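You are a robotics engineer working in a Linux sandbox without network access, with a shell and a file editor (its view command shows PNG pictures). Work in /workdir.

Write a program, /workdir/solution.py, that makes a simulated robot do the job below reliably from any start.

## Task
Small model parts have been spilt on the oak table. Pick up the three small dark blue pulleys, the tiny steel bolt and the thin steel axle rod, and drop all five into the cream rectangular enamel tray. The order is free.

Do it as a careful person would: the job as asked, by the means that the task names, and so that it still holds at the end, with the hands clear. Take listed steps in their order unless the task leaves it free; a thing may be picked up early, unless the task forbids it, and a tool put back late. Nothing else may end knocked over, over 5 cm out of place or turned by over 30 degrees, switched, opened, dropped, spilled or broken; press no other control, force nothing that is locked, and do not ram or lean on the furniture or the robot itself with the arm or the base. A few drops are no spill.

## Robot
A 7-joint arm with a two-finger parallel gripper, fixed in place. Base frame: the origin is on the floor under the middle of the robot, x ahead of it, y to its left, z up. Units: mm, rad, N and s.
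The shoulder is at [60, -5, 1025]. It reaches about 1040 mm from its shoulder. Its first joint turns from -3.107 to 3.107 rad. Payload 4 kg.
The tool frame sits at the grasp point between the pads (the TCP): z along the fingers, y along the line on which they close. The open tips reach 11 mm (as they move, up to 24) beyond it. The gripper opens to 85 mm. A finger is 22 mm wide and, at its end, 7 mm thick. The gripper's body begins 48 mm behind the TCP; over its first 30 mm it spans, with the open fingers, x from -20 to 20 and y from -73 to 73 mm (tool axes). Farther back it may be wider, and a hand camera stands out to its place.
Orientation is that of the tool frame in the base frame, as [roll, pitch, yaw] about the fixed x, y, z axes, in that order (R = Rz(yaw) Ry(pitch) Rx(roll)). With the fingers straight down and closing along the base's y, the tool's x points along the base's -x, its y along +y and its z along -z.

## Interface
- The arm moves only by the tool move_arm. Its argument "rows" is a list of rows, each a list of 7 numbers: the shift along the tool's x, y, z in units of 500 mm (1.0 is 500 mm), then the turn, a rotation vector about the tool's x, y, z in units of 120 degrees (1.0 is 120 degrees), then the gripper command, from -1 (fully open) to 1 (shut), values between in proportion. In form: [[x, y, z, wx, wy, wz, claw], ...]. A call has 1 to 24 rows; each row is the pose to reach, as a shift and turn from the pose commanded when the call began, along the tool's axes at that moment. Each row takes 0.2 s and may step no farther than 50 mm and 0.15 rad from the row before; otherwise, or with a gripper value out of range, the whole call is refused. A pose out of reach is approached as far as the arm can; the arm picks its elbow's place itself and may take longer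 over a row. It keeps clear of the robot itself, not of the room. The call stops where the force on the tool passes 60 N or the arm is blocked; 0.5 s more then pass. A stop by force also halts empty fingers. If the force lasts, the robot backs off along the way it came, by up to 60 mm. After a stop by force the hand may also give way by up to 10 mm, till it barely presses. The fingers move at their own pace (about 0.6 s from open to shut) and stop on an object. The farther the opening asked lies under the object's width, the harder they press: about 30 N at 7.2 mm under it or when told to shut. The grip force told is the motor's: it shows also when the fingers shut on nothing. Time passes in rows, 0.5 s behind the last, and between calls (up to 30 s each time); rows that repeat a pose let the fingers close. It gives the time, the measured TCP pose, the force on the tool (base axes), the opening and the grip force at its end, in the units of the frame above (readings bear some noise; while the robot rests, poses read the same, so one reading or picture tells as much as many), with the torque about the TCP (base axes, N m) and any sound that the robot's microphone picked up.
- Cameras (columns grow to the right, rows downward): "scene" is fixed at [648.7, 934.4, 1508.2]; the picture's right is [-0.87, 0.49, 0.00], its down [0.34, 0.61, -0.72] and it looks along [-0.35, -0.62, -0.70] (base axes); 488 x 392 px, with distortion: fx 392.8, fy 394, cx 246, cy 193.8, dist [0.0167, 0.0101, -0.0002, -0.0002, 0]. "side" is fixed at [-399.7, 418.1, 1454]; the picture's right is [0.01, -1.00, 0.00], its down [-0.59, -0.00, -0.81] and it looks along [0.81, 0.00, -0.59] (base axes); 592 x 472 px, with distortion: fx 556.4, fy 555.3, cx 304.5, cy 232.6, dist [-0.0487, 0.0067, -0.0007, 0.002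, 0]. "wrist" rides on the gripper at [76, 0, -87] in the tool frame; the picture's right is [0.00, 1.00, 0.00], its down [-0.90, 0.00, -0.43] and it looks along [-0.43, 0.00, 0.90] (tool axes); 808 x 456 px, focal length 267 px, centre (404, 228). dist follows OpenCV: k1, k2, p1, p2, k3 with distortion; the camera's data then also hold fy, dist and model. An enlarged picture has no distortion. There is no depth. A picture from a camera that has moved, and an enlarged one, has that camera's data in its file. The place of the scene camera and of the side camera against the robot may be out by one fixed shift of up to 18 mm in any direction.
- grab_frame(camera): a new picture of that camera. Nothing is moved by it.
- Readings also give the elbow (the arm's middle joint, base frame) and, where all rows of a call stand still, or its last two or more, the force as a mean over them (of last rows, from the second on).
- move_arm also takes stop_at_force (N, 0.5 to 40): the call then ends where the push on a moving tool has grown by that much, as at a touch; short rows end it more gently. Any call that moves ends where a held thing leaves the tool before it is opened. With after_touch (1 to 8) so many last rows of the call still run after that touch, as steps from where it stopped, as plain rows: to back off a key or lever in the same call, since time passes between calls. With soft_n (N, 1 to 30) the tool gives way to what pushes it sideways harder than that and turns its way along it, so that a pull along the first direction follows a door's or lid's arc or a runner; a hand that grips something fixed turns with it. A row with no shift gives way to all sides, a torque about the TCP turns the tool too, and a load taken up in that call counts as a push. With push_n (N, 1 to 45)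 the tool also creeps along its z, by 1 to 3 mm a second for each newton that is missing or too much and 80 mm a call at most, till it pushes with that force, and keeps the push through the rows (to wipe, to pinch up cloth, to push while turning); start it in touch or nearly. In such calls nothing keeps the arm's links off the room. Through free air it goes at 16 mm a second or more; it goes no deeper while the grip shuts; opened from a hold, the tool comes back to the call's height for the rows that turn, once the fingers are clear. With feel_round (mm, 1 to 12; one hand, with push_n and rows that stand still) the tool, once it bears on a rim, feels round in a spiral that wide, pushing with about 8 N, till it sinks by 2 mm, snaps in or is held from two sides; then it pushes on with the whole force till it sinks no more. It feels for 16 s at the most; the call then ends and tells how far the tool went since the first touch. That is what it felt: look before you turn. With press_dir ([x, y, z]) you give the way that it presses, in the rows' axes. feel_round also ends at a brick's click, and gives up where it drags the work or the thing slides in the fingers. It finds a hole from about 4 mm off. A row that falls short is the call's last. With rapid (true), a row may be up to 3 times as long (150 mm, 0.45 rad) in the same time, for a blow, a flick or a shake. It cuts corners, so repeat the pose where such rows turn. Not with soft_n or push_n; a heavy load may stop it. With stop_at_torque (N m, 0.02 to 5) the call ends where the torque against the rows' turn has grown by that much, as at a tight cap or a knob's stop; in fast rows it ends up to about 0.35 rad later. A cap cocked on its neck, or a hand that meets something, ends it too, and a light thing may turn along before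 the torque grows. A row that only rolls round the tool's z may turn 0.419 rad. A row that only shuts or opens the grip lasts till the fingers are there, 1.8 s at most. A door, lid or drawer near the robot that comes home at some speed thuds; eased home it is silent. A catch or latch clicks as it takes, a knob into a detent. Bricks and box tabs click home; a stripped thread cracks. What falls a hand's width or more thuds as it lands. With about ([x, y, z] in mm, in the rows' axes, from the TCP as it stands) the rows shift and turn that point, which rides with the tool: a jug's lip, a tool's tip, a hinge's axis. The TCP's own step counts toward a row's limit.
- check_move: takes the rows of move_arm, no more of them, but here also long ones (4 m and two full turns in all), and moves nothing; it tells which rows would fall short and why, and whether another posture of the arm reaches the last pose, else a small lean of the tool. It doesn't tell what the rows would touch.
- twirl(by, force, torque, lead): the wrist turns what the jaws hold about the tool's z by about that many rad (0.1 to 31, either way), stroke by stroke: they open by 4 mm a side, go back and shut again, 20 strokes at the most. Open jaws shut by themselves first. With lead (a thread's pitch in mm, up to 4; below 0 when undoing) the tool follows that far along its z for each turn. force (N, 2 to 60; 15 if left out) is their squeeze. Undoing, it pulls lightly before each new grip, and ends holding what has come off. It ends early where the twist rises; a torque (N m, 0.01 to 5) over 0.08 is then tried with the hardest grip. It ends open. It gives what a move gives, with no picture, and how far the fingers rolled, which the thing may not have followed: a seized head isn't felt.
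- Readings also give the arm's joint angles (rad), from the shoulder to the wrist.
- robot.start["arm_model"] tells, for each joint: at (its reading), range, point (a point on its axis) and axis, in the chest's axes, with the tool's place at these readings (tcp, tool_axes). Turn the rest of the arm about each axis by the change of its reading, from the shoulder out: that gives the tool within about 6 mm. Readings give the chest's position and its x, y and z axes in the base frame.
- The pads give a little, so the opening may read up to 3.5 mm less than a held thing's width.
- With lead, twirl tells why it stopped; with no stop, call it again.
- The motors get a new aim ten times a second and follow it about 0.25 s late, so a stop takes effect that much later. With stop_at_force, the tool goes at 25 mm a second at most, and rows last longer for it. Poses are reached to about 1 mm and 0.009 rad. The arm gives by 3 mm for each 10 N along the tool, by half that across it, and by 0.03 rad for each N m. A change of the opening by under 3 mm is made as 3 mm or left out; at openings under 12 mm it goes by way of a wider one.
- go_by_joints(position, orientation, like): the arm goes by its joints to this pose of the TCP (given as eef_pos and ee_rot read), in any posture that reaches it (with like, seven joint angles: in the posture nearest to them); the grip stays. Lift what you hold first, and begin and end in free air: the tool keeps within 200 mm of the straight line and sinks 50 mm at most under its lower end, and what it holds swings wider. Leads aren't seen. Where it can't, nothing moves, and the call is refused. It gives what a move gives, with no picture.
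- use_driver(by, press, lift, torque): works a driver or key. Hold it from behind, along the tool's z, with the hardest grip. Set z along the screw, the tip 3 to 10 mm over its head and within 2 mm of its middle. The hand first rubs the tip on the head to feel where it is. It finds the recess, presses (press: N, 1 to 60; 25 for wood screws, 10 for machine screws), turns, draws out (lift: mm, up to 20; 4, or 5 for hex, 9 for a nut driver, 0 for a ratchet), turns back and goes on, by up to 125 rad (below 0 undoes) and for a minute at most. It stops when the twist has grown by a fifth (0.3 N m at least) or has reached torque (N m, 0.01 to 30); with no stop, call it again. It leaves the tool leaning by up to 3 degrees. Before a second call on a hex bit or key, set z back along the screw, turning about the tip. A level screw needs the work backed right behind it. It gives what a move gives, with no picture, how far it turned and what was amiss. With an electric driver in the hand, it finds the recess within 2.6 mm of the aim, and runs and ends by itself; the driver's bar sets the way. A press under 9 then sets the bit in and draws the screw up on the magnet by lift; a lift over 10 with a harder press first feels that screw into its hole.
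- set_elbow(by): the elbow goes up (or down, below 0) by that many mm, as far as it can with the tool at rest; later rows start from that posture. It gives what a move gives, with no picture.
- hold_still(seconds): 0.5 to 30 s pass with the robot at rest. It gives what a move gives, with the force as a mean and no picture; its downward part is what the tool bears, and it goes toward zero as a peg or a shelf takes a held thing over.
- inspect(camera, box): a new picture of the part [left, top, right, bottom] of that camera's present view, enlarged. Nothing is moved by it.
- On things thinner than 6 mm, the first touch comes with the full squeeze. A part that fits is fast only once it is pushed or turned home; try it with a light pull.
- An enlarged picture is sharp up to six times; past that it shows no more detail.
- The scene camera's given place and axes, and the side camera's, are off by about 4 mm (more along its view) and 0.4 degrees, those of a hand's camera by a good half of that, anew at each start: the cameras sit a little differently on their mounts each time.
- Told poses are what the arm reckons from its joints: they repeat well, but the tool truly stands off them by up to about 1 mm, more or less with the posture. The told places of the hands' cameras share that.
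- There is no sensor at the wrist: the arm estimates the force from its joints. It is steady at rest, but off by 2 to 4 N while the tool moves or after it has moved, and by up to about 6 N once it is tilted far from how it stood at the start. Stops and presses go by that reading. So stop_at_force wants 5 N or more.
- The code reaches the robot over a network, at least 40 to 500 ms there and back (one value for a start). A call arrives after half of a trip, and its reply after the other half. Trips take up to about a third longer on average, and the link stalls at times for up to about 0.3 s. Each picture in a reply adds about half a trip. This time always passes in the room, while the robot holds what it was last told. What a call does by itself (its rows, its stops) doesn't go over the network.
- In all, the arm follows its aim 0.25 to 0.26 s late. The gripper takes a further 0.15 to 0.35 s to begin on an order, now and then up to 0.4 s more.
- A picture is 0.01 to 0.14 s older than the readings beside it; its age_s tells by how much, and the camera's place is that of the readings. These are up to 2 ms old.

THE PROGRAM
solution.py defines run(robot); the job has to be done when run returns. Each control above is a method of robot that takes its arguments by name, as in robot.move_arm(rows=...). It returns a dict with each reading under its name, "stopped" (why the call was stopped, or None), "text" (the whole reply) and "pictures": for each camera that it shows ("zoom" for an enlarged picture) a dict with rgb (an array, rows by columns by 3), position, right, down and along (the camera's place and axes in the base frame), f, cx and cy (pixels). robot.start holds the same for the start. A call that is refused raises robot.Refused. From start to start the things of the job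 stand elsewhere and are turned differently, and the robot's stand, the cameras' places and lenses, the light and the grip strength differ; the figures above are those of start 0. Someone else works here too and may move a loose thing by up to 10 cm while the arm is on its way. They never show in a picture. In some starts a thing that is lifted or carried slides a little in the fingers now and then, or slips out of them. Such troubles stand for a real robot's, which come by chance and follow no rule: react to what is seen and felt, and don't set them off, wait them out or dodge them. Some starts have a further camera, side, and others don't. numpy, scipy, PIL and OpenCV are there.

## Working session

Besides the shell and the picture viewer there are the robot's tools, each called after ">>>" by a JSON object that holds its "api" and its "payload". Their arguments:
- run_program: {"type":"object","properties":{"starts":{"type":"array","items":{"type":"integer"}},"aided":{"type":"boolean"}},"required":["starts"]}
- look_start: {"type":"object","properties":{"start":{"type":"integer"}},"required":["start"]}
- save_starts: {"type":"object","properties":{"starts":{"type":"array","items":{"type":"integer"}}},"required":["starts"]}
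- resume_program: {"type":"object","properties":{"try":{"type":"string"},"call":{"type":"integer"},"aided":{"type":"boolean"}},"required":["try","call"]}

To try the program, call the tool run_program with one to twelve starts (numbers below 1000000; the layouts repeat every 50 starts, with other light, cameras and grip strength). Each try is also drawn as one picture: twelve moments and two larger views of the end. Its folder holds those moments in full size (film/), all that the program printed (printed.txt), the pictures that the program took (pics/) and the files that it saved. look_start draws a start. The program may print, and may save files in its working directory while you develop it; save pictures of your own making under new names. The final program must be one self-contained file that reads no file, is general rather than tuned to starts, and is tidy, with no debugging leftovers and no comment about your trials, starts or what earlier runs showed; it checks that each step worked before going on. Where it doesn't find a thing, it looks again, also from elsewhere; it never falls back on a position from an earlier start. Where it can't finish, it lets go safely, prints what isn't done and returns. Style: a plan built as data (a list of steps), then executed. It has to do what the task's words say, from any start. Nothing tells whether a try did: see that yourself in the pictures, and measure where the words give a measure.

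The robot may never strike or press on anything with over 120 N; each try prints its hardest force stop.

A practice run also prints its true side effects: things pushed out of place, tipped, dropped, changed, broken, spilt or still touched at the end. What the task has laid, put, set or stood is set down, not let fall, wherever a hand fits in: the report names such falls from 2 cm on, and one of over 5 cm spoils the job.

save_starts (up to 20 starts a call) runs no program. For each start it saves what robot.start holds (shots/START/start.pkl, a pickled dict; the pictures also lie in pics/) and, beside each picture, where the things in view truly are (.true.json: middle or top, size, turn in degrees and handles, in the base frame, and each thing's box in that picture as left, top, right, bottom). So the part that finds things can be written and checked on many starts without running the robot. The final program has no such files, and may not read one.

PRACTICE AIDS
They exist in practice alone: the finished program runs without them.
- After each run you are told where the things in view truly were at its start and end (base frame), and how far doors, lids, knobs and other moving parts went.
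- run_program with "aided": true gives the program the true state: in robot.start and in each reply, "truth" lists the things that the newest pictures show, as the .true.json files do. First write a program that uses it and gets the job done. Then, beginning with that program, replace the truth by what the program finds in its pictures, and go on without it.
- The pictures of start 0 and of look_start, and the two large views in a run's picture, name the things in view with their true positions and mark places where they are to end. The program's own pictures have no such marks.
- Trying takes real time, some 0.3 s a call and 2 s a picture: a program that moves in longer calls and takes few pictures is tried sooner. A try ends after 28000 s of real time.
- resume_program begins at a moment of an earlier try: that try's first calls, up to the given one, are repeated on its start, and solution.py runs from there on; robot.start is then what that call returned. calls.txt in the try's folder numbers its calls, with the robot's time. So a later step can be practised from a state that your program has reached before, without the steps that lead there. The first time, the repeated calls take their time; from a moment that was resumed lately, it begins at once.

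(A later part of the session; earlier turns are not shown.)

```bash
cd /workdir; wc -l dev/main.py; sed -n 1,420p dev/main.py
```

```text
916 dev/main.py
"""Gather three pulleys, a bolt and an axle from the oak table into the enamel tray.

All things are found with the wrist camera, whose pictures are redrawn as maps of the table top.
Each part is looked at closely, gripped with the fingertips at the table, carried low and let go
just over the tray's floor. It counts as done only once it is seen lying in the tray.
Lengths are in mm, angles in rad and forces in N.
"""
from collections import namedtuple

import cv2
import numpy as np
from scipy import ndimage
from scipy.spatial.transform import Rotation

# The hand. Places are given from the middle of the fingertips, in the tool's axes.
TIP = 24.0
FULL_GAP = 85.0
PAD = 11.0
FINGER = 14.0
CAMERA = np.array([76.0, 0.0, -87.0 - TIP])
GAZE = np.array([-0.12, 0.0, 0.993])
FRAME = (808, 456)
FINGERS_BEGIN = 0.07
MOST_TURN = np.radians(120)

# Looking: the camera's distance, half the side of the map and the enlarged parts of the picture.
Lens = namedtuple("Lens", "distance half boxes")
CLOSE = Lens(235, 165, [[230, 34, 578, 230]])
MIDDLE = Lens(330, 200, CLOSE.boxes)
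WIDE = Lens(450, 260, [[279, 0, 529, 141], [279, 105, 529, 246]])
SCALE = 2.0
FAINT, LIKELY, SURE = 0.4, 0.45, 0.55
SAME = 15.0
REACH = 930.0
# Places for wide looks: along the table from the shoulder, and inward from the table's edge.
FIRST_SWEEP = [(along, 165) for along in (-480, -160, 160, 480)]
MORE_SWEEPS = [(along, 120) for along in (600, 320, 0, -320)] + [(along, 300) for along in (-400, -130, 130, 400)]

# The tray, and the heights of the fingertips over the table.
TRAY = np.array([150.0, 100.0])
RIM = 25.0
WALL = 9.0
RELEASE = 8.0
CARRY = 44.0
CLEAR = 120.0
NEAR = 80.0
LAG = 60.0
MOST_SLIDE = 42.0
LEAST_DEPTH = 40.0

# The parts: their size, the opening before the grip, the rise of the fingertips from the table, the
# widths of a proper hold, the shifts and the lean that a grip may have, and their places in the tray.
Part = namedtuple("Part", "length width opening rise held shifts lean places")
ROW = [(x, y) for y in (-12, 12) for x in (-46, -16, 14, 44)]
PARTS = {
    "pulley": Part(24, 24, 42, 2.5, (6, 27), (0, -6, 6), np.radians(40), ROW),
    "bolt": Part(10, 10, 24, 0.5, (2, 13), (0, -5, 5), np.radians(40), ROW),
    "axle": Part(90, 4, 17, -1, (2, 7), (0, -8, 8, -16, 16, -24, 24), np.radians(24), [(0, 22), (0, -22)]),
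}

Grip = namedtuple("Grip", "point heading lean shift")
Look = namedtuple("Look", "point heading view compared inside loose")


class Setback(Exception):
    """A check has failed; the step can be tried again."""


class Missing(Exception):
    """A thing was not found from any viewpoint."""


def unit(angle):
    return np.array([np.cos(angle), np.sin(angle)])


def basis(angle):
    return np.array([unit(angle), unit(angle + np.pi / 2)])


def lattice(xs, ys):
    return np.stack(np.meshgrid(xs, ys), axis=-1)


def distance(a, b):
    return float(np.linalg.norm(np.subtract(a[:2], b[:2])))


def nearest_turn(angle, reference, period=2 * np.pi):
    return reference + (angle - reference + period / 2) % period - period / 2


class Table(namedtuple("Table", "height angle edge")):
    """The top's height, the direction in which it runs away from the robot, and where it begins."""

    @property
    def axes(self):
        return basis(self.angle - np.pi / 2)

    def depth(self, points):
        return points @ unit(self.angle) - self.edge


class Thing(namedtuple("Thing", "kind point angle score")):
    """A sighting of a part or of the tray."""

    def at(self, offsets):
        return self.point + np.asarray(offsets) @ basis(self.angle)

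    def spine(self):
        part = PARTS[self.kind]
        return self.at(np.outer([-0.5, 0, 0.5], [part.length - part.width, 0]))

    def outside(self, points):
        """How far points lie outside the thing's outline; below zero within it."""
        local = np.abs((points - self.point) @ basis(self.angle).T)
        if self.kind == "tray":
            return (local - TRAY / 2).max(axis=-1)
        part = PARTS[self.kind]
        return np.hypot(np.maximum(local[..., 0] - (part.length - part.width) / 2, 0), local[..., 1]) - part.width / 2


def distinct(things, apart):
    kept = []
    for thing in sorted(things, key=lambda thing: -thing.score):
        if all(thing.kind != other.kind or distance(thing.point, other.point) > apart for other in kept):
            kept.append(thing)
    return kept


# ---------------------------------------------------------------- moving

class Arm:
    """Moves the fingertips. A pose is [x, y, z, heading of the camera's side, tilt along x, tilt along y]."""

    def __init__(self, robot):
        self.robot, self.state, self.gap = robot, robot.start, FULL_GAP
        model = robot.start["arm_model"]
        joints = np.array(model["point"])
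        self.shoulder = np.array(robot.start["chest position"]) + [*joints[0, :2], joints[1, 2]]
        self.stretch = np.linalg.norm(joints[3] - joints[1]) + np.linalg.norm(joints[5] - joints[3]) - 6
        self.hand = np.linalg.norm(model["tcp"] - joints[5]) + TIP
        self.pose = self.measured(self.bearing(self.state["eef_pos"]) + self.state["joint angles"][6])

    @staticmethod
    def axes(pose):
        turn = Rotation.from_rotvec([pose[5], -pose[4], 0]) * Rotation.from_euler("z", pose[3])
        return turn.as_matrix() @ np.diag([1.0, -1.0, -1.0])

    @property
    def holding(self):
        return self.gap == 0 and self.state["finger_gap"] > 1.5

    def measured(self, heading):
        """The pose as read, with its heading counted nearest to the given one."""
        axes = Rotation.from_euler("xyz", self.state["ee_rot"]).as_matrix()
        fingers = axes[:, 2]
        tilt = fingers[:2] / np.sinc(np.arccos(min(1.0, -fingers[2])) / np.pi)
        side = Rotation.from_rotvec([-tilt[1], tilt[0], 0]).apply(axes[:, 0])
        heading = nearest_turn(np.arctan2(side[1], side[0]), heading)
        return np.array([*(self.state["eef_pos"] + TIP * fingers), heading, *tilt])

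    def bearing(self, point):
        return np.arctan2(point[1] - self.shoulder[1], point[0] - self.shoulder[0])

    def facing(self, angle, point):
        """Of the two headings along a line, the one that points away from the robot."""
        return nearest_turn(angle, self.bearing(point), np.pi)

    def least_tilt(self, tip, tilt, direction):
        """The tilt, grown along a direction till the arm is long enough to reach the tip."""
        tilts = tilt + np.outer(np.radians(np.arange(0, 50, 0.1)), direction)
        lean = np.linalg.norm(tilts, axis=1)
        fingers = np.column_stack([tilts * np.sinc(lean / np.pi)[:, None], -np.cos(lean)])
        span = np.linalg.norm(tip - self.hand * fingers - self.shoulder, axis=1)
        return tilts[np.argmax(span <= max(self.stretch, span.min()))]

    def reachable(self, pose):
        return np.array([*pose[:4], *self.least_tilt(pose[:3], pose[4:], unit(self.bearing(pose)))])

    def path(self, goal, step):
        count = max(1, int(np.ceil(np.linalg.norm(goal[:3] - self.pose[:3]) / step)))
        while True:
            poses = [self.pose] + [self.reachable(pose) for pose in np.linspace(self.pose, goal, count + 1)[1:]]
            turns = Rotation.from_matrix([self.axes(pose) for pose in poses])
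            if (turns[:-1].inv() * turns[1:]).magnitude().max() < 0.14:
                return poses[1:]
            count += 1

    def row(self, pose):
        start, axes = self.axes(self.pose), self.axes(pose)
        shift = pose[:3] - self.pose[:3] - TIP * (axes[:, 2] - start[:, 2])
        turn = Rotation.from_matrix(start.T @ axes).as_rotvec()
        return np.array([*(start.T @ shift / 500), *(turn / np.radians(120)), 1 - 2 * self.gap / FULL_GAP]).tolist()

    def move(self, point=None, height=None, heading=None, tilt=None, gap=None, step=45.0, settle=1, **guard):
        """Go straight to a pose, of which the parts not given stay. Tells whether the hand got there."""
        goal = self.pose.copy()
        for place, value in ((slice(0, 2), point), (2, height), (3, heading), (slice(4, 6), tilt)):
            if value is not None:
                goal[place] = value
        if gap is not None:
            self.gap = gap
        poses = self.path(goal, step)
        poses += poses[-1:] * settle
        for first in range(0, len(poses), 24):
            batch = poses[first:first + 24]
            self.state = self.robot.move_arm(rows=[self.row(pose) for pose in batch], **guard)
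            reached = self.measured((self.pose[3] + batch[-1][3]) / 2)
            if self.state["stopped"] or np.linalg.norm(reached[:3] - batch[-1][:3]) > 8:
                self.pose = reached
                return False
            self.pose = batch[-1] + 0.4 * (reached - batch[-1])
        return True

    def sink(self, height, step=2.0, force=6.0):
        """Go down gently, to the height at most. Tells whether a touch ended it."""
        self.move(height=height, step=step, settle=0, stop_at_force=force)
        return bool(self.state["stopped"])

    def unwind(self, point, height, tilt):
        """Go to a pose in the plain posture, with the elbow up and every joint far from its limits."""
        bearing = self.bearing(point)
        axes = self.axes([*point, height, bearing, *tilt])
        try:
            self.state = self.robot.go_by_joints(position=([*point, height] - TIP * axes[:, 2]).tolist(),
                                                 orientation=Rotation.from_matrix(axes).as_euler("xyz").tolist(),
                                                 like=[float(bearing), 0.2, 0, 1.5, 0, 1.1, 0])
            self.pose = self.measured(bearing)
        except self.robot.Refused:
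            self.move(point, height, bearing, tilt)

    def aim(self, target, away, heading):
        """Bring the camera to look down on a target, from a given distance."""
        pose = np.array([*target, heading, 0, 0])
        for _ in range(6):
            pose[:3] = target - self.axes(pose) @ (CAMERA + away * GAZE)
            pose = (pose + self.reachable(np.array([*pose[:4], 0, 0]))) / 2
        self.move(pose[:2], pose[2], heading, pose[4:], settle=2)


# ---------------------------------------------------------------- finding the table

def homography(picture, origin, across, along):
    """The mapping from a level plane, given by an origin and two axes, into the picture."""
    lens = np.array([[picture["f"], 0, picture["cx"] - 0.5], [0, picture["f"], picture["cy"] - 0.5], [0, 0, 1]])
    axes = np.array([picture["right"], picture["down"], picture["along"]])
    return lens @ axes @ np.column_stack([[*across, 0], [*along, 0], origin - picture["position"]])


def resample(layer, warp, size):
    return cv2.warpPerspective(layer, warp, size, flags=cv2.INTER_LINEAR | cv2.WARP_INVERSE_MAP)


def oak_mask(picture):
    rgb = cv2.GaussianBlur(picture["rgb"].astype(np.float32), (0, 0), 2)
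    yellow = rgb[..., 1] - rgb[..., 2]
    mask = (yellow >= 0.62 * np.percentile(yellow, 93)).astype(np.uint8)
    return cv2.morphologyEx(mask, cv2.MORPH_OPEN, np.ones((5, 5))) > 0


def on_plane(picture, mask, height):
    rows, cols = np.nonzero(mask)
    offsets = np.column_stack([cols + 0.5 - picture["cx"], rows + 0.5 - picture["cy"]]) / picture["f"]
    rays = picture["along"] + offsets @ np.array([picture["right"], picture["down"]])
    return picture["position"][:2] + rays[:, :2] * (picture["position"][2] - height) / np.maximum(-rays[:, 2:], 0.1)


def grain(picture):
    grey = np.log(picture["rgb"].astype(np.float32).mean(axis=2) + 10)
    return cv2.GaussianBlur(grey, (0, 0), 1) - cv2.GaussianBlur(grey, (0, 0), 5)


def measure_table(first, second):
    """The table as two pictures show it: its height by parallax, its direction by the planks' seams."""
    oak = oak_mask(first)
    top = cv2.morphologyEx(oak.astype(np.uint8), cv2.MORPH_CLOSE, np.ones((9, 9)))
    top[FRAME[1] // 2:] = 0
    top = cv2.erode(top, np.ones((9, 9))) > 0
    if top.sum() < 3000:
        return None
    near, far = grain(first), grain(second)

    def agreement(height):
        plane = np.array([0, 0, height]), [1, 0], [0, 1]
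        warp = homography(second, *plane) @ np.linalg.inv(homography(first, *plane))
        return np.nan_to_num(np.corrcoef(near[top], resample(far, warp, FRAME)[top])[0, 1])

    height = max(first["position"][2] - np.arange(300, 700, 3), key=agreement)
    height = max(height + np.arange(-3, 3, 0.5), key=agreement)
    if agreement(height) < 0.6:
        return None
    seams = on_plane(first, top & (near <= np.percentile(near[top], 3)), height)

    def sharpness(angle):
        depth = seams @ unit(angle)
        return (np.bincount(((depth - depth.min()) / 3).astype(int)) ** 2).sum()

    surface = on_plane(first, oak, height)
    x, y = np.median(surface, axis=0)
    angle = nearest_turn(max(np.radians(np.arange(0, 180, 0.1)), key=sharpness), np.arctan2(y, x), np.pi)
    counts, bounds = np.histogram(surface @ unit(angle), np.arange(0, 1200, 4))
    return Table(height, angle, bounds[np.argmax(counts > 0.35 * np.percentile(counts, 90))])


# ---------------------------------------------------------------- finding things on the table

def ring(inner, outer):
    span = np.arange(-int(outer * SCALE), int(outer * SCALE) + 1) / SCALE
    radius = np.hypot(span, span[:, None])
    kernel = ((radius >= inner) & (radius <= outer)).astype(np.float32)
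    return kernel / kernel.sum()


def opened(layer, width, height):
    return cv2.morphologyEx(layer, cv2.MORPH_OPEN, np.ones((int(height * SCALE) | 1, int(width * SCALE) | 1)))


def closed(layer, width, height):
    return -opened(-layer, width, height)


def grown(layer, radius):
    return cv2.dilate(layer, (ring(0, radius) > 0).astype(np.uint8))


def marked(contrast):
    """A contrast as a mark from 0 to 1, which noise doesn't reach."""
    return np.clip(4 * contrast - 0.4, 0, 1)


def stripes(layer):
    """What runs along the rows for longer than any part."""
    return opened(cv2.dilate(layer, np.ones((3, 1))), 130, 0)


def thin(layer):
    """What stands out from a layer in things too narrow for a small disc."""
    return np.minimum(cv2.morphologyEx(layer, cv2.MORPH_TOPHAT, (ring(0, 3.5) > 0).astype(np.uint8)), 1)


def specks(layer):
    """What stands out from a layer in things too short for a stroke in any direction."""
    half, ground = int(7.5 * SCALE), -np.inf
    for angle in np.radians(np.arange(0, 180, 15)):
        end = np.round(half * unit(angle)).astype(int)
        stroke = cv2.line(np.zeros((2 * half + 1,) * 2, np.uint8), (half - end).tolist(), (half + end).tolist(), 1)
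        ground = np.maximum(ground, cv2.morphologyEx(layer, cv2.MORPH_OPEN, stroke & stroke[::-1, ::-1]))
    return np.clip(layer - ground, 0, 1)


def inset(mask):
    """How far each pixel lies within a mask, in pixels."""
    return cv2.distanceTransform(np.pad(mask.astype(np.uint8), 1), cv2.DIST_L2, 3)[1:-1, 1:-1]


def typical(values, percent, least):
    return max(least, float(np.percentile(values, percent))) if values.size else least


def peaks(score, least, apart):
    while score.max() > least:
        row, col = np.unravel_index(score.argmax(), score.shape)
        yield np.array([col, row], float), float(score[row, col])
        cv2.circle(score, (int(col), int(row)), int(apart), 0, -1)


class View:
    """Pictures from one place, redrawn as a map of the table top whose rows run along the planks."""

    def __init__(self, pictures, table, middle, half):
        self.pictures, self.table, self.eye = pictures, table, pictures[0]["position"]
        self.axes = table.axes * [[1], [-1]] / SCALE
        size = int(2 * SCALE * half)
        self.origin = middle - size / 2 * self.axes.sum(axis=0)
        self.pixels = lattice(np.arange(size), np.arange(size))
        self.rgb, seen = self.stitch(pictures, size)
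        self.room = inset(seen) / SCALE
        self.top = (self.room > 1) & (table.depth(self.point(self.pixels)) > 5)

        # Oak keeps its ratio of red to blue in shadow, and its surplus of red over blue in glare.
        red, green, blue = cv2.split(cv2.GaussianBlur(self.rgb, (0, 0), 0.7))
        warmth, surplus = np.log((red + 12) / (blue + 12)), red - blue
        bare = np.maximum(warmth / typical(warmth[self.top], 80, 0.2), surplus / typical(surplus[self.top], 80, 10))
        oak = self.top & (bare > 0.8)
        hue = (green - blue) / np.maximum(surplus, 20)
        brass = (hue - typical(hue[oak], 50, 0.1) - 0.1) / 0.06
        self.foreign = np.where(self.top, np.clip(np.maximum((0.8 - bare) / 0.4, brass), 0, 1), 1).astype(np.float32)
        self.blue = np.clip((-warmth - 0.1) / 0.15, 0, 1)
        self.light = green / typical(green[oak], 50, 10)
        self.dark = -np.log(red + 8)
        groove, crest = (thin(np.where(self.blue > 0.3, -9, sign * self.dark)) for sign in (1, -1))
        self.darker, self.lighter = marked(groove), marked(crest)

        # The planks' seams are long dark lines, and a thing that lies on one breaks it.
        dark_rows = cv2.dilate(opened(self.darker, 50, 0), np.ones((3, int(160 * SCALE) | 1)))
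        self.seams = np.minimum(dark_rows, 3 * stripes(self.foreign))
        self.breaks = self.seams * opened(marked(closed(groove, 100, 0) - groove), 0, 1)
        self.clutter = self.unseamed(self.foreign)

    def stitch(self, pictures, size):
        total, weight = np.zeros((size, size, 3), np.float32), np.zeros((size, size), np.float32)
        for picture in pictures:
            warp = homography(picture, np.array([*self.origin, self.table.height]), *self.axes)
            free = (np.indices(FRAME[::-1])[0] - picture["cy"]) / picture["f"] < FINGERS_BEGIN
            rgb = resample(picture["rgb"].astype(np.float32), warp, (size, size))
            margin = resample(np.maximum(inset(free) - 1, 0), warp, (size, size))
            shared = (margin > 0) & (weight > 0)
            if shared.any():
                rgb *= (total[shared] / weight[shared, None]).mean(axis=0) / (rgb[shared].mean(axis=0) + 1e-6)
            total += rgb * margin[..., None]
            weight += margin
        return total / np.maximum(weight, 1e-6)[..., None], weight > 0

    def unseamed(self, layer):
        return np.max([layer - stripes(layer), opened(layer, 0, 7), self.breaks], axis=0) * self.top

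    def parallax(self, height):
        return 1 - height / (self.eye[2] - self.table.height)
```

```bash
cd /workdir; sed -n 420,916p dev/main.py
```

```text
    def point(self, pixels, height=0.0):
        return self.eye[:2] + (self.origin + pixels @ self.axes - self.eye[:2]) * self.parallax(height)

    def sample(self, layer, points, height=0.0):
        shown = self.eye[:2] + (points - self.eye[:2]) / self.parallax(height)
        pixels = (shown - self.origin) @ self.axes.T * SCALE ** 2
        return ndimage.map_coordinates(layer, [pixels[..., 1], pixels[..., 0]], order=1)

    def turned(self, layer, shrink, step):
        """The layer, shrunk and turned step by step, with the direction of its rows and the way back."""
        small = cv2.resize(layer, None, fx=1 / shrink, fy=1 / shrink, interpolation=cv2.INTER_AREA)
        for degrees in np.arange(0, 180, step):
            turn = cv2.getRotationMatrix2D(((len(small) - 1) / 2,) * 2, float(degrees), 1)
            x, y = unit(np.radians(degrees)) @ self.axes
            back = cv2.invertAffineTransform(turn) * shrink + [0, 0, (shrink - 1) / 2]
            yield cv2.warpAffine(small, turn, small.shape[:2]), np.arctan2(y, x), back

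    def trays(self):
        """Pale rectangles of the tray's size with oak around them; the score grows with the outline that fits."""
        pale = self.clutter * (self.light > 0.3)
        layers = np.dstack([pale, self.top - self.clutter, self.clutter]).astype(np.float32)
        sizes = [tuple(int(side) | 1 for side in TRAY / self.parallax(RIM) / 2 + grow) for grow in (-12, 0, 12)]
        found = []
        for turned, angle, back in self.turned(layers, 2 * SCALE, 2.0):
            core, body, apron = (cv2.boxFilter(turned, -1, size, normalize=False, borderType=cv2.BORDER_CONSTANT)
                                 for size in sizes)
            inner, outer = body - core, apron - body
            fit = inner[..., 0] + outer[..., 1] - 2 * (body[..., 1] + outer[..., 2])
            _, score, _, place = cv2.minMaxLoc(fit / (0.75 * (np.prod(sizes[2]) - np.prod(sizes[0]))))
            if score > 0.25:
                found.append(Thing("tray", self.point(back @ [*place, 1], RIM), angle, score))
        return distinct(found, TRAY[1])

    def change(self, before, tray):
        """How far each pixel differs from an earlier view from the same place; None if the tray has moved since."""
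        earlier, seen = self.stitch(before.pictures, len(self.rgb))
        now, then = (np.log(cv2.GaussianBlur(rgb, (0, 0), 0.7) + 12) for rgb in (self.rgb, earlier))
        shared = self.top & (inset(seen) > 4)
        then += np.median((now - then)[shared], axis=0)
        change = np.maximum(now - cv2.dilate(then, None), cv2.erode(then, None) - now).max(axis=2).clip(0) * shared
        rim = shared & (np.abs(tray.outside(self.point(self.pixels, RIM))) < 1)
        return change if np.mean(grown(change, 3)[rim] > 0.2) < 0.3 else None

    def parts(self, tray):
        """All parts in view. Steel shows by not being oak or, where it mirrors oak or enamel, by its brightness."""
        rim = np.inf if tray is None else np.minimum(*(tray.outside(self.point(self.pixels, z)) for z in (0, RIM)))
        found = self.pulleys()
        found += distinct([axle for axle in self.axles(self.lines(rim)) if not self.on_wall(tray, axle, 7)], 2 * SAME)
        return found + [bolt for bolt in self.bolts(self.spots(rim, self.free(found))) if not self.on_wall(tray, bolt, 0)]

    def new_parts(self, change):
        """The pulleys, and the steel that has come since an earlier view, which shows even against the tray's wall."""
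        present = grown(np.max([self.clutter, self.darker, self.lighter], axis=0), 1)
        found = self.pulleys()
        found += distinct(self.axles(marked(thin(closed(change, 1, 1))) * present * (1 - self.blue)), 2 * SAME)
        return found + list(self.bolts(marked(specks(closed(change, 2, 2) * self.free(found))) * present))

    def free(self, parts):
        """The top, where none of these parts lies."""
        covered = [part.outside(self.point(self.pixels, 4)) < 3 for part in parts if part.score > LIKELY]
        return self.top & ~np.any(covered, axis=0)

    def lines(self, rim):
        """A map in which an axle shows, given how far each pixel lies outside the tray."""
        outer = self.unseamed(np.maximum(self.foreign, self.darker * (rim < 70)))
        inner = closed(np.maximum(self.darker, self.lighter * (rim < -WALL)), 1, 1)
        return np.where(rim > 2, outer, inner) * (1 - self.blue) * self.top

    def spots(self, rim, free):
        """A map in which a bolt shows, where no larger part lies."""
        dark = specks(np.where(free, closed(self.dark, 2, 2) / 0.6, -20)) * (self.foreign - self.clutter < 0.5)
        marks = np.maximum(np.where(rim > 10, self.clutter, specks(self.clutter * free)), dark) * free
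        return np.maximum(marks, closed(marks, 0, 8) * self.seams)

    def on_wall(self, tray, part, margin):
        """Whether a sighting lies on and along the tray's wall, and so may be only the wall's shading."""
        if tray is None:
            return False
        outside = tray.outside(part.spine())
        raised = tray.outside(self.eye[:2] + (part.point - self.eye[:2]) * self.parallax(RIM))
        inner, outer = sorted([raised, outside[1]])
        return outer > -WALL - 1 and inner < margin and np.abs(np.diff(outside)).min() < 5

    def pulleys(self):
        """Blue discs."""
        score = (cv2.filter2D(self.blue, -1, ring(0, 12)) - cv2.filter2D(self.blue, -1, ring(13, 17))) * (self.room > 12)
        return [Thing("pulley", self.point(pixel, 5), 0.0, value) for pixel, value in peaks(score, LIKELY, 18 * SCALE)]

    def bolts(self, marks):
        """Small spots with nothing close around them."""
        around = cv2.GaussianBlur(marks * (1 - self.seams), (0, 0), 1.5 * SCALE)
        around = cv2.dilate(around, (ring(9, 10) > 0).astype(np.uint8))
        score = (cv2.filter2D(marks, -1, ring(0, 3.5)) - around) * (self.room > 10)
        for pixel, value in peaks(score, 0.35, 10 * SCALE):
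            points = self.point(pixel, 3) + lattice(*[np.arange(-6, 6.1, 0.5)] * 2).reshape(-1, 2)
            weights = self.sample(marks, points, 3) ** 2
            yield Thing("bolt", weights @ points / weights.sum(), 0.0, value)

    def axles(self, marks):
        """Thin lines that show in the middle and near both ends, and no farther."""
        for turned, angle, back in self.turned(np.dstack([marks, marks * (1 - self.seams)]), SCALE, 2.5):
            piece, flank = cv2.split(cv2.blur(turned, (25, 3)))
            ridge = piece - np.maximum(np.roll(flank, 5, 0), np.roll(flank, -5, 0))
            line = np.minimum(ridge, np.minimum(np.roll(ridge, 28, 1), np.roll(ridge, -28, 1)))
            beyond = np.maximum(np.roll(ridge, 62, 1), np.roll(ridge, -62, 1))
            for pixel, value in peaks(line - np.maximum(beyond, 0), 0.3, SAME):
                axle = self.straightened(Thing("axle", self.point(back @ [*pixel, 1], 2), angle, value), marks)
                if self.sample(self.room, axle.spine()).min() > 7:
                    yield axle

    def straightened(self, axle, marks):
        half = PARTS["axle"].length / 2
        xs, ys = np.arange(-60, 60.1, 0.5), np.arange(-4, 4.1, 0.5)
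        strip = self.sample(marks, axle.at(lattice(xs, ys)), 2)
        ridge = strip[4:-4].mean(axis=0) - np.minimum(strip[0], strip[-1])
        shift = xs[np.convolve(ridge - 0.4 * np.median(ridge), np.abs(xs) < half, "same").argmax()]
        body = np.abs(xs - shift) < half - 3
        middles = ys @ strip / (strip.sum(axis=0) + 1e-6)
        slope, offset = np.polyfit(xs[body] - shift, middles[body], 1, w=np.maximum(ridge[body], 1e-3))
        return axle._replace(point=axle.at([shift, offset]), angle=axle.angle + slope)

    def free_space(self, part):
        """A map of the distance to the nearest thing other than this part."""
        others = (opened(self.clutter, 2, 2) > 0.6) & (part.outside(self.point(self.pixels, 3)) > 3)
        return inset(~others) / SCALE


# ---------------------------------------------------------------- the job

class Job:
    """What is known of the table, and the actions that the plan is made of."""

    def __init__(self, robot):
        self.robot, self.arm = robot, Arm(robot)
        self.table, self.felt = None, False
        self.tray, self.post, self.slid = None, None, np.zeros(2)
        self.stowed, self.at_rim, self.tipped = [], [], []
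        self.swept, self.leads = False, []
        self.needed = {"tray": LIKELY, **dict.fromkeys(PARTS, SURE)}
        self.tried, self.lifted, self.slip = [], set(), None
        self.turns = iter(np.radians([0, 40, -40, 90, -90]))

    def count(self, kind):
        return sum(part.kind == kind for part in self.stowed)

    # Looking

    def find_table(self):
        """Measure the table from two places, facing first where the start's picture shows oak."""
        arm, picture = self.arm, self.robot.start["pictures"]["wrist"]
        oak = on_plane(picture, oak_mask(picture), picture["position"][2] - 400)
        way = unit(arm.bearing(np.median(oak, axis=0) if len(oak) else arm.pose) + next(self.turns, 0))
        height, tilt, pictures = arm.shoulder[2] + 50, np.radians(20) * way, []
        arm.unwind(arm.shoulder[:2] + 470 * way, height, tilt)
        for radius in (470, 550):
            arm.move(arm.shoulder[:2] + radius * way, height, tilt=tilt, settle=2)
            pictures.append(self.robot.grab_frame(camera="wrist")["pictures"]["wrist"])
        self.table = measure_table(*pictures)

    def station(self, along, inward):
        axes = self.table.axes
        return np.array([self.arm.shoulder[:2] @ axes[0] + along, self.table.edge + inward]) @ axes

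    def look(self, point, heading, lens, before=None):
        """Look at a place, and note the loose things there as leads."""
        if self.arm.pose[2] < self.table.height + CARRY + 20:
            self.arm.move(height=self.table.height + CLEAR, settle=0)
        self.arm.aim([*point, self.table.height], lens.distance, heading)
        pictures = [self.robot.inspect(camera="wrist", box=box)["pictures"]["zoom"] for box in lens.boxes]
        view = View(pictures, self.table, point, lens.half)
        change = None if before is None else view.change(before, self.tray)
        trays = view.trays() if change is None else []
        tray = trays[0] if trays and trays[0].score > LIKELY else self.tray
        things = trays + view.parts(tray) if change is None else view.new_parts(change)
        things = [thing for thing in things if distance(thing.point, self.arm.shoulder) < REACH]
        inside = [thing for thing in things if self.lies_in(tray, thing)]
        loose = [thing for thing in things if not self.lies_in(tray, thing)]
        self.leads = distinct(loose + self.leads, SAME)
        return Look(point, heading, view, change is not None, inside, loose)

    def lies_in(self, tray, thing):
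        """A part that reaches the rim with one end counts only once the fingers have passed over it in vain."""
        if tray is None or thing.kind == "tray":
            return False
        return tray.outside(thing.point) < -3 and tray.outside(thing.spine()).max() < (3 if self.was_tipped(thing) else -3)

    def was_tipped(self, part):
        return any(old.kind == part.kind and distance(old.point, part.point) < 4 for old in self.tipped)

    def sweep(self):
        for place in FIRST_SWEEP:
            self.look(self.station(*place), self.table.angle, WIDE)
        self.swept = True

    def failures(self, thing):
        return [grip for grip in self.tried if distance(grip.point, thing.point) < 2 * SAME]

    def follow(self, kind):
        """Confirm a lead by a close look; where a strong one is gone, look wider around its place."""
        lost = []
        for _ in range(10):
            leads = [lead for lead in self.leads if lead.kind == kind and len(self.failures(lead)) < 5]
            lead = max(leads, key=lambda lead: lead.score - 0.2 * len(self.failures(lead)), default=None)
            if lead is not None and (lead.score > SURE or not lost):
                angle = {"axle": lead.angle, "tray": lead.angle + np.pi / 2}.get(kind, self.arm.bearing(lead.point))
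                look = self.look(lead.point, self.arm.facing(angle, lead.point), MIDDLE if kind == "tray" else CLOSE)
                self.leads = [other for other in self.leads
                              if other.kind != kind or distance(other.point, lead.point) > SAME]
                for thing in look.loose:
                    if thing.kind == kind and thing.score > self.needed[kind] and distance(thing.point, lead.point) <= SAME:
                        return thing, look
                if lead.score > SURE:
                    lost = [lead.point]
            elif lost:
                self.look(lost.pop(), self.table.angle, WIDE)
            else:
                break
        return None

    def locate(self, kind):
        """Follow the leads and, failing that, search the table. After a vain search fainter sightings will do."""
        found = self.follow(kind)
        for place in FIRST_SWEEP + MORE_SWEEPS:
            if found is None:
                self.look(self.station(*place), self.table.angle, WIDE)
                found = self.follow(kind)
        if found is None:
            self.needed[kind] = FAINT
            raise Missing(f"no {kind} was found")
        return found

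    def check_tray(self):
        """Note what lies in the tray and at its rim, by a look like the first one. A moved tray is found anew."""
        look = self.post and self.look(self.post.point, self.post.heading, MIDDLE, self.post.view)
        if look is None or not look.compared:
            tray, look = self.locate("tray")
            self.tray = tray._replace(angle=nearest_turn(tray.angle, (self.tray or tray).angle, np.pi))
            self.post = look
        least = FAINT if look.compared else SURE
        inside, loose = ([part for part in parts if part.kind in self.lifted and part.score > least]
                         for parts in (look.inside, look.loose))
        self.at_rim = [(part, look) for part in loose if self.tray.outside(part.spine()).min() < WALL]
        inside += [old for old in self.stowed if old.kind != "pulley" and all(old.kind != new.kind for new in inside)]
        if len(inside) > len(self.stowed):
            self.post = look
        self.stowed = inside

    def over_tray(self):
        """Whether the tray, as seen past the fingers from just above it, still stands where it stood."""
        picture = self.robot.grab_frame(camera="wrist")["pictures"]["wrist"]
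        return any(distance(tray.point, self.tray.point) < 8 and abs(np.sin(tray.angle - self.tray.angle)) < 0.1
                   for tray in View([picture], self.table, self.tray.point, CLOSE.half).trays())

    # Choosing

    def grips(self, part):
        """The grips that the arm can reach with both fingertips level and clear of the tray."""
        spec, bearing = PARTS[part.kind], self.arm.bearing(part.point)
        outline = lattice(np.linspace(-1, 1, 3) * (PAD + 4), np.linspace(-1, 1, 7) * (spec.opening / 2 + FINGER + 2))
        headings = bearing + np.radians(np.arange(-120, 121, 15))
        if part.kind == "axle":
            headings = self.arm.facing(part.angle, part.point) + np.array([0, -np.pi, np.pi])
        for heading in headings[np.abs(headings - bearing) <= MOST_TURN]:
            for shift in spec.shifts:
                tip = np.array([*(part.point + shift * unit(heading)), self.table.height + 20])
                tilt = self.arm.least_tilt(tip, 0, unit(self.arm.facing(heading, tip)))
                lean, roll = basis(heading) @ self.arm.least_tilt(tip, tilt, unit(bearing))
                shift += 0 if part.kind == "axle" else 15 * lean
                point = part.point + shift * unit(heading)
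                clear = self.tray.outside(point + outline @ basis(heading)).min() > 0
                if clear and abs(lean) <= spec.lean and abs(roll) < 0.02:
                    yield Grip(point, heading, lean, shift)

    def choose_grip(self, part, view):
        """The grip with the most room for fingers and hand, the least lean, and unlike those that failed."""
        space, spec = view.free_space(part), PARTS[part.kind]
        fingers = lattice([-PAD, 0, PAD], np.outer([-1, 1], spec.opening / 2 + np.linspace(0, FINGER, 4)).ravel())
        hand = lattice(np.arange(-20, 101, 10), np.arange(-60, 61, 10))

        def cost(grip):
            tips, body = (grip.point + shape @ basis(grip.heading) for shape in (fingers, hand))
            room = min(view.sample(space, tips).min(), self.table.depth(tips).min(), self.tray.outside(tips).min())
            covered = np.mean(view.sample(view.clutter, body) * (self.tray.outside(body) > WALL))
            alike = sum(np.exp(-(distance(grip.point, old.point) / 8) ** 2 - (2 * np.sin(grip.heading - old.heading)) ** 2)
                        for old in self.failures(part))
            awkward = 20 * abs(grip.lean) + 0.1 * abs(grip.shift) + abs(grip.heading - self.arm.bearing(part.point))
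            return 2 * max(0, 8 - room) + 15 * covered + 4 * alike + awkward

        return min(self.grips(part), key=cost, default=None)

    def choose_place(self, kind):
        """The first place in the tray where the part and the opening fingers have the most room."""
        spec = PARTS[kind]
        shape = np.vstack([lattice(np.linspace(-0.5, 0.5, 13) * spec.length, [0])[0],
                           lattice([-PAD, 0, PAD], np.linspace(-1, 1, 9) * (spec.width / 2 + 13)).reshape(-1, 2)])
        return self.tray.at(max(spec.places, key=lambda place: min(
            [1] + [other.outside(self.tray.at(place + shape)).min() for other in self.stowed])))

    # Handling

    def touch_table(self, point, heading, lean, gap):
        """Set the fingertips on the table, and give the height that was felt."""
        arm, height = self.arm, self.table.height
        if not arm.move(point, height + CLEAR, heading, lean * unit(heading), gap) or arm.sink(height + RIM + 10, 5, 9):
            raise Setback("the hand did not get down to the part")
        doubt = 8 if self.felt else 16
        if not arm.sink(height - doubt):
            raise Setback("the fingers did not meet the table")
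        felt = arm.pose[2] - PAD * abs(np.sin(lean))
        if felt > height + doubt:
            raise Setback("the fingers met something above the table")
        return felt

    def rake(self, part):
        """Draw a part that is too far off for a grip towards the robot, with the fingers behind it."""
        heading = self.arm.bearing(part.point)
        if part.kind == "axle":
            heading = self.arm.facing(part.angle + np.pi / 2, part.point)
        goal = part
        while self.table.depth(goal.point) > 45 and not any(abs(grip.lean) < 0.2 for grip in self.grips(goal)):
            goal = goal._replace(point=goal.point - 5 * unit(heading))
        behind = part.point + (PARTS[part.kind].width / 2 + PAD + 10) * unit(heading)
        tilt = self.arm.least_tilt([*behind, self.table.height + 20], 0, unit(heading))
        self.touch_table(behind, heading, np.linalg.norm(tilt), 30 if part.kind == "axle" else 0)
        self.arm.move(height=self.arm.pose[2] + 1, settle=0)
        self.arm.move(behind + goal.point - part.point - 10 * unit(heading), step=2, stop_at_force=8)
        self.leads.append(goal)

    def push(self, start, way, length, height):
        """Lower the shut fingers to a height over the table, and push gently with the back of one."""
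        arm, level = self.arm, self.table.height
        heading = arm.facing(np.arctan2(way[1], way[0]) + np.pi / 2, start)
        if not arm.move(start, level + CLEAR, heading, [0, 0], 0) or arm.sink(level + height, 4):
            raise Setback("the fingers did not get down for a push")
        arm.move(start + length * way, level + height, step=3, stop_at_force=8)
        arm.move(arm.pose[:2] - 4 * way, settle=0)

    def tip_in(self, part):
        """Push the outer end of a part that rests on the rim inward, till it falls into the tray."""
        end = max(part.spine(), key=self.tray.outside)
        goal = (part.point + self.tray.point) / 2
        way = (goal - end) / distance(goal, end)
        self.tipped.append(part)
        self.push(end - (FINGER + 18) * way, way, distance(part.point, end) + 36, RIM + 2.5)

    def make_room(self, part):
        """Slide the tray a little away from a part that lies too close to it to be gripped or seen."""
        local = basis(self.tray.angle) @ (part.point - self.tray.point)
        side = np.argmax(np.abs(local) / TRAY)
        way = -np.sign(local[side]) * basis(self.tray.angle)[side]
        lengths = [length for length in (28, 20, 12) if np.linalg.norm(self.slid + length * way) < MOST_SLIDE
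                   and self.table.depth(self.tray.point + length * way) > LEAST_DEPTH]
        if not lengths:
            raise Missing(f"no room can be made beside the {part.kind}")
        self.slid += lengths[0] * way
        self.push(self.tray.point - (TRAY[side] / 2 + FINGER + 8) * way, way, lengths[0] + 8, RIM - 9)
        self.leads.append(self.tray._replace(point=self.tray.point + lengths[0] * way, score=2.0))
        self.post = None
        self.leads.append(part)

    def pick(self, part, grip):
        arm, spec = self.arm, PARTS[part.kind]
        self.tried.append(grip)
        felt = self.touch_table(grip.point, grip.heading, grip.lean, spec.opening)
        arm.move(height=arm.pose[2] + spec.rise, settle=0)
        arm.move(gap=0, settle=3)
        if not spec.held[0] < arm.state["finger_gap"] < spec.held[1]:
            raise Setback(f"the fingers did not close on the {part.kind}")
        self.lifted.add(part.kind)
        self.table, self.felt = self.table._replace(height=felt), True
        self.convey(grip.point, grip.heading, grip, step=10)

    def convey(self, point, heading, grip, step=30):
        """Carry low and with the grip's own lean, so that the part stays level."""
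        arrived = self.arm.move(point, self.table.height + CARRY, heading, grip.lean * unit(heading), step=step)
        if not self.arm.holding:
            raise Setback("the part slipped from the fingers")
        if not arrived:
            raise Setback("the hand was stopped on its way")

    def deliver(self, kind, grip):
        """Take the held part to the tray, on a way well within the table's edge, and let it go there."""
        start, goal = self.arm.pose[:2].copy(), self.tray.point
        heading = self.arm.facing(self.tray.angle, goal)
        if distance(start, goal) > 150:
            for share in (0.25, 0.7):
                point = start + share * (goal - start)
                depth = self.table.depth(point)
                point += (np.clip(depth, 90, 240) - depth) * self.table.axes[1]
                self.convey(point, grip.heading + share * (heading - grip.heading), grip)
        self.convey(goal, heading, grip)
        if not self.over_tray():
            self.check_tray()
            heading = self.arm.facing(self.tray.angle, self.tray.point)
        self.convey(self.choose_place(kind) + grip.shift * unit(heading), heading, grip)
        self.let_go(RELEASE)

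    def let_go(self, height):
        """Lower what is held to a height over the table or till it touches, and open a little."""
        arm = self.arm
        if arm.holding:
            lowest = self.table.height + height + PAD * np.sin(np.linalg.norm(arm.pose[4:]))
            if arm.pose[2] > lowest:
                arm.sink(lowest, step=4)
        if arm.gap == 0:
            arm.move(gap=max(13, arm.state["finger_gap"] + 9), settle=3)

    def fetch(self, part, view):
        """Take a part to the tray or, where it can't be gripped as it lies, change that first."""
        grip, apart = self.choose_grip(part, view), self.tray.outside(part.point)
        on_rim = self.tray.outside(part.spine()).min() < 5 and not self.was_tipped(part)
        if apart < 0 or on_rim and grip is None:
            self.tip_in(part)
        elif grip is not None:
            self.pick(part, grip)
            self.deliver(part.kind, grip)
        elif apart < NEAR:
            self.make_room(part)
        else:
            self.rake(part)

    def seek(self, kind):
        """A part, and the look that shows it. One that slipped at the tray and isn't seen is hidden by its wall."""
        at_rim, slip, self.at_rim, self.slip = self.at_rim, self.slip, [], None
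        found = next((sighting for sighting in at_rim if sighting[0].kind == kind), None) or self.follow(kind)
        if found is None and slip is not None and slip.kind == kind and self.tray.outside(slip.point) < NEAR:
            return slip, None
        return found or self.locate(kind)

    def stow(self, kind):
        """One try to bring a part into the tray. After a setback the part is sought a little behind the hand."""
        part, look = self.seek(kind)
        try:
            if look is None:
                self.make_room(part)
            else:
                self.fetch(part, look.view)
        except Setback as setback:
            print(f"{kind}: {setback}")
            self.let_go(1)
            hand = self.arm.pose
            point = hand[:2] + (part.point - hand[:2]) * LAG / max(LAG, distance(part.point, hand))
            self.slip = Thing(kind, point, hand[3], 1.0)
            self.leads.append(self.slip)
        if self.tray.outside(self.arm.pose[:2]) < NEAR:
            self.check_tray()

    def withdraw(self):
        if self.table is not None:
            self.let_go(1)
            self.arm.move(height=max(self.arm.pose[2], self.table.height + 2 * CLEAR))


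# ---------------------------------------------------------------- the plan

Step = namedtuple("Step", "name action done tries vital")


def stowing(name, kind, number):
    return Step(f"put {name} into the tray", lambda job: job.stow(kind), lambda job: job.count(kind) >= number, 7, False)


PLAN = [
    Step("measure the table", Job.find_table, lambda job: job.table is not None, 5, True),
    Step("look the table over", Job.sweep, lambda job: job.swept, 1, True),
    Step("find the tray", Job.check_tray, lambda job: job.tray is not None, 1, True),
    stowing("the axle", "axle", 1),
    stowing("the bolt", "bolt", 1),
    stowing("the first pulley", "pulley", 1),
    stowing("the second pulley", "pulley", 2),
    stowing("the third pulley", "pulley", 3),
]
ROUNDS = 2


def perform(job, step):
    """Repeat a step's action till its check holds. Tells whether it does."""
    try:
        for _ in range(step.tries):
            if step.done(job):
                break
            step.action(job)
    except (Missing, job.robot.Refused) as reason:
        print(f"{step.name}: {reason}")
        job.withdraw()
    return step.done(job)


def run(robot):
    job = Job(robot)
    for step in PLAN * ROUNDS:
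        if not perform(job, step) and step.vital:
            break
    job.withdraw()
    undone = [step.name for step in PLAN if not step.done(job)]
    print("Not done: " + "; ".join(undone) if undone else "All five parts are seen lying in the tray.")
```

```bash
cd /workdir; cat dev/lg.sh dev/log.py dev/aid.py dev/drop2.py; ls; ls tries 2>/dev/null | tail -20
```

```text
#!/bin/bash
grep "^#" /workdir/runs/$1/log.txt | sed -e "s/('pulley[^)]*),* *//g" -e "s/('tray', /(T /g" -e "s/'//g" -e 's/\.0,/,/g' | grep -v -e check_tray -e "let_go 8" | tr -s ' ' | cut -c3-${2:-150}


# ---- dev logging
_run = run
DROP = {}
def run(robot):
    import json
    log = open("log.txt", "w"); n = [0]
    class R:
        start, Refused = robot.start, robot.Refused
        def __getattr__(s, name):
            def call(**k):
                r = getattr(robot, name)(**k); n[0] += 1
                if name in ("move_arm", "go_by_joints"):
                    rows = k.get("rows", [[0] * 7])
                    print(n[0], "t%.1f" % r["time_s"], "rows", len(rows), "claw %.2f" % rows[-1][6], "F" if "stop_at_force" in k else "", np.round(r["eef_pos"], 1),
                          "gap", r["finger_gap"], "f", np.round(r["wrist_force"], 1), r["stopped"] or "", file=log, flush=True)
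                return r
            return call
    for name in ("look", "pick", "rake", "tip_in", "make_room", "deliver", "let_go", "check_tray"):
        def wrap(f, name=name):
            def g(self, *a, **k):
                if name != "look": print("#", name, *[x if not isinstance(x, tuple) else [np.round(y, 2).tolist() if not isinstance(y, str) else y for y in x] for x in a], file=log)
                r = f(self, *a, **k)
                if name == "look": print("# look", n[0], np.round(a[0]), a[2].distance, [(t.kind, *t.point.round().tolist(), round(t.score, 2)) for t in r.inside + r.loose if t.score > 0.34], "cmp" if r.compared else "", file=log)
                return r
            return g
        setattr(Job, name, wrap(getattr(Job, name)))
    _run(R())


# ---- dev: truth in place of the steel detectors, and a record of each look
import json
VIEWS = []; RECORD = []; LAST = {}
_look, _parts = Job.look, View.parts
class Spy:
    def __init__(s, robot): s.r = robot; s.Refused = robot.Refused; s.start = robot.start
    def __getattr__(s, name):
        def call(**k):
            r = getattr(s.r, name)(**k)
            if name == "inspect":
                for t in r.get("truth", []): LAST[(t["name"], round(t["centre"][0]), round(t["centre"][1]))] = t
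            return r
        return call
def look(self, point, heading, lens, before=None):
    if not isinstance(self.robot, Spy): self.robot = Spy(self.robot)
    LAST.clear()
    r = _look(self, point, heading, lens, before)
    RECORD.append(dict(point=[float(x) for x in point], half=lens.half, before=next((i for i, v in VIEWS if v is before), None), table=[float(x) for x in self.table], truth=list(LAST.values()),
                       tray=None if self.tray is None else [*map(float, self.tray.point), float(self.tray.angle)]))
    VIEWS[:] = [x for x in VIEWS if self.post and x[1] is self.post.view] + [(len(RECORD) - 1, r.view)]
    json.dump(RECORD, open("looks.json", "w"))
    return r
Job.look = look


# ---- dev: let parts go while moving across the rim
_convey, _deliver = Job.convey, Job.deliver
def deliver(self, kind, grip):
    if not hasattr(self, "rng"):
        self.rng = np.random.default_rng(int(abs(self.robot.start["eef_pos"][0]) * 10) + SEED); self.left = dict(DROPS)
    self.kind = kind
    return _deliver(self, kind, grip)
def convey(self, point, heading, grip, step=30):
    arm = self.arm
    if point is not self.tray.point or self.left[self.kind] <= 0:
        return _convey(self, point, heading, grip, step)
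    self.left[self.kind] -= 1
    poses = arm.path(np.array([*point, self.table.height + CARRY, heading, *(grip.lean * unit(heading))]), 30)
    want = self.rng.uniform(25, 75)
    k = int(np.argmin([abs(self.tray.outside(p[:2]) - want) for p in poses]))
    poses = (poses + poses[-1:] * 3)[:k + 4]; rows = []
    for i, p in enumerate(poses):
        if i == k: arm.gap = max(13, arm.state["finger_gap"] + 12)
        rows.append(arm.row(p))
    arm.state = arm.robot.move_arm(rows=rows); arm.pose = arm.measured(poses[-1][3])
    raise Setback("dropped")
Job.deliver, Job.convey = deliver, convey
SEED = 0
DROPS = dict(pulley=1, bolt=2, axle=2)
__pycache__
dev
ls_starts.py
mont.py
pics
runs
shots
solution.py
start0
v
```

```bash
cd /workdir; ls runs | tail -20; dev/lg.sh 019_52 | head -40; grep -n -A12 "^# rake" runs/019_52/log.txt | head -40
```

```text
017_start126
017_start27
017_start70
017_start75
017_start78
017_start79
018_start51
018_start52
018_start53
018_start54
018_start56
018_start57
018_start58
018_start59
019_start51
019_start52
019_start53
019_start56
019_start57
019_start58grep: /workdir/runs/019_52/log.txt: No such file or directory
grep: runs/019_52/log.txt: No such file or directory
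```

```bash
cd /workdir; dev/lg.sh 018_52 | head -60; ls runs/019_52; cat runs/019_52/printed.txt
```

```text
grep: /workdir/runs/018_52/log.txt: No such file or directory
ls: cannot access 'runs/019_52': No such file or directory
cat: runs/019_52/printed.txt: No such file or directory
```

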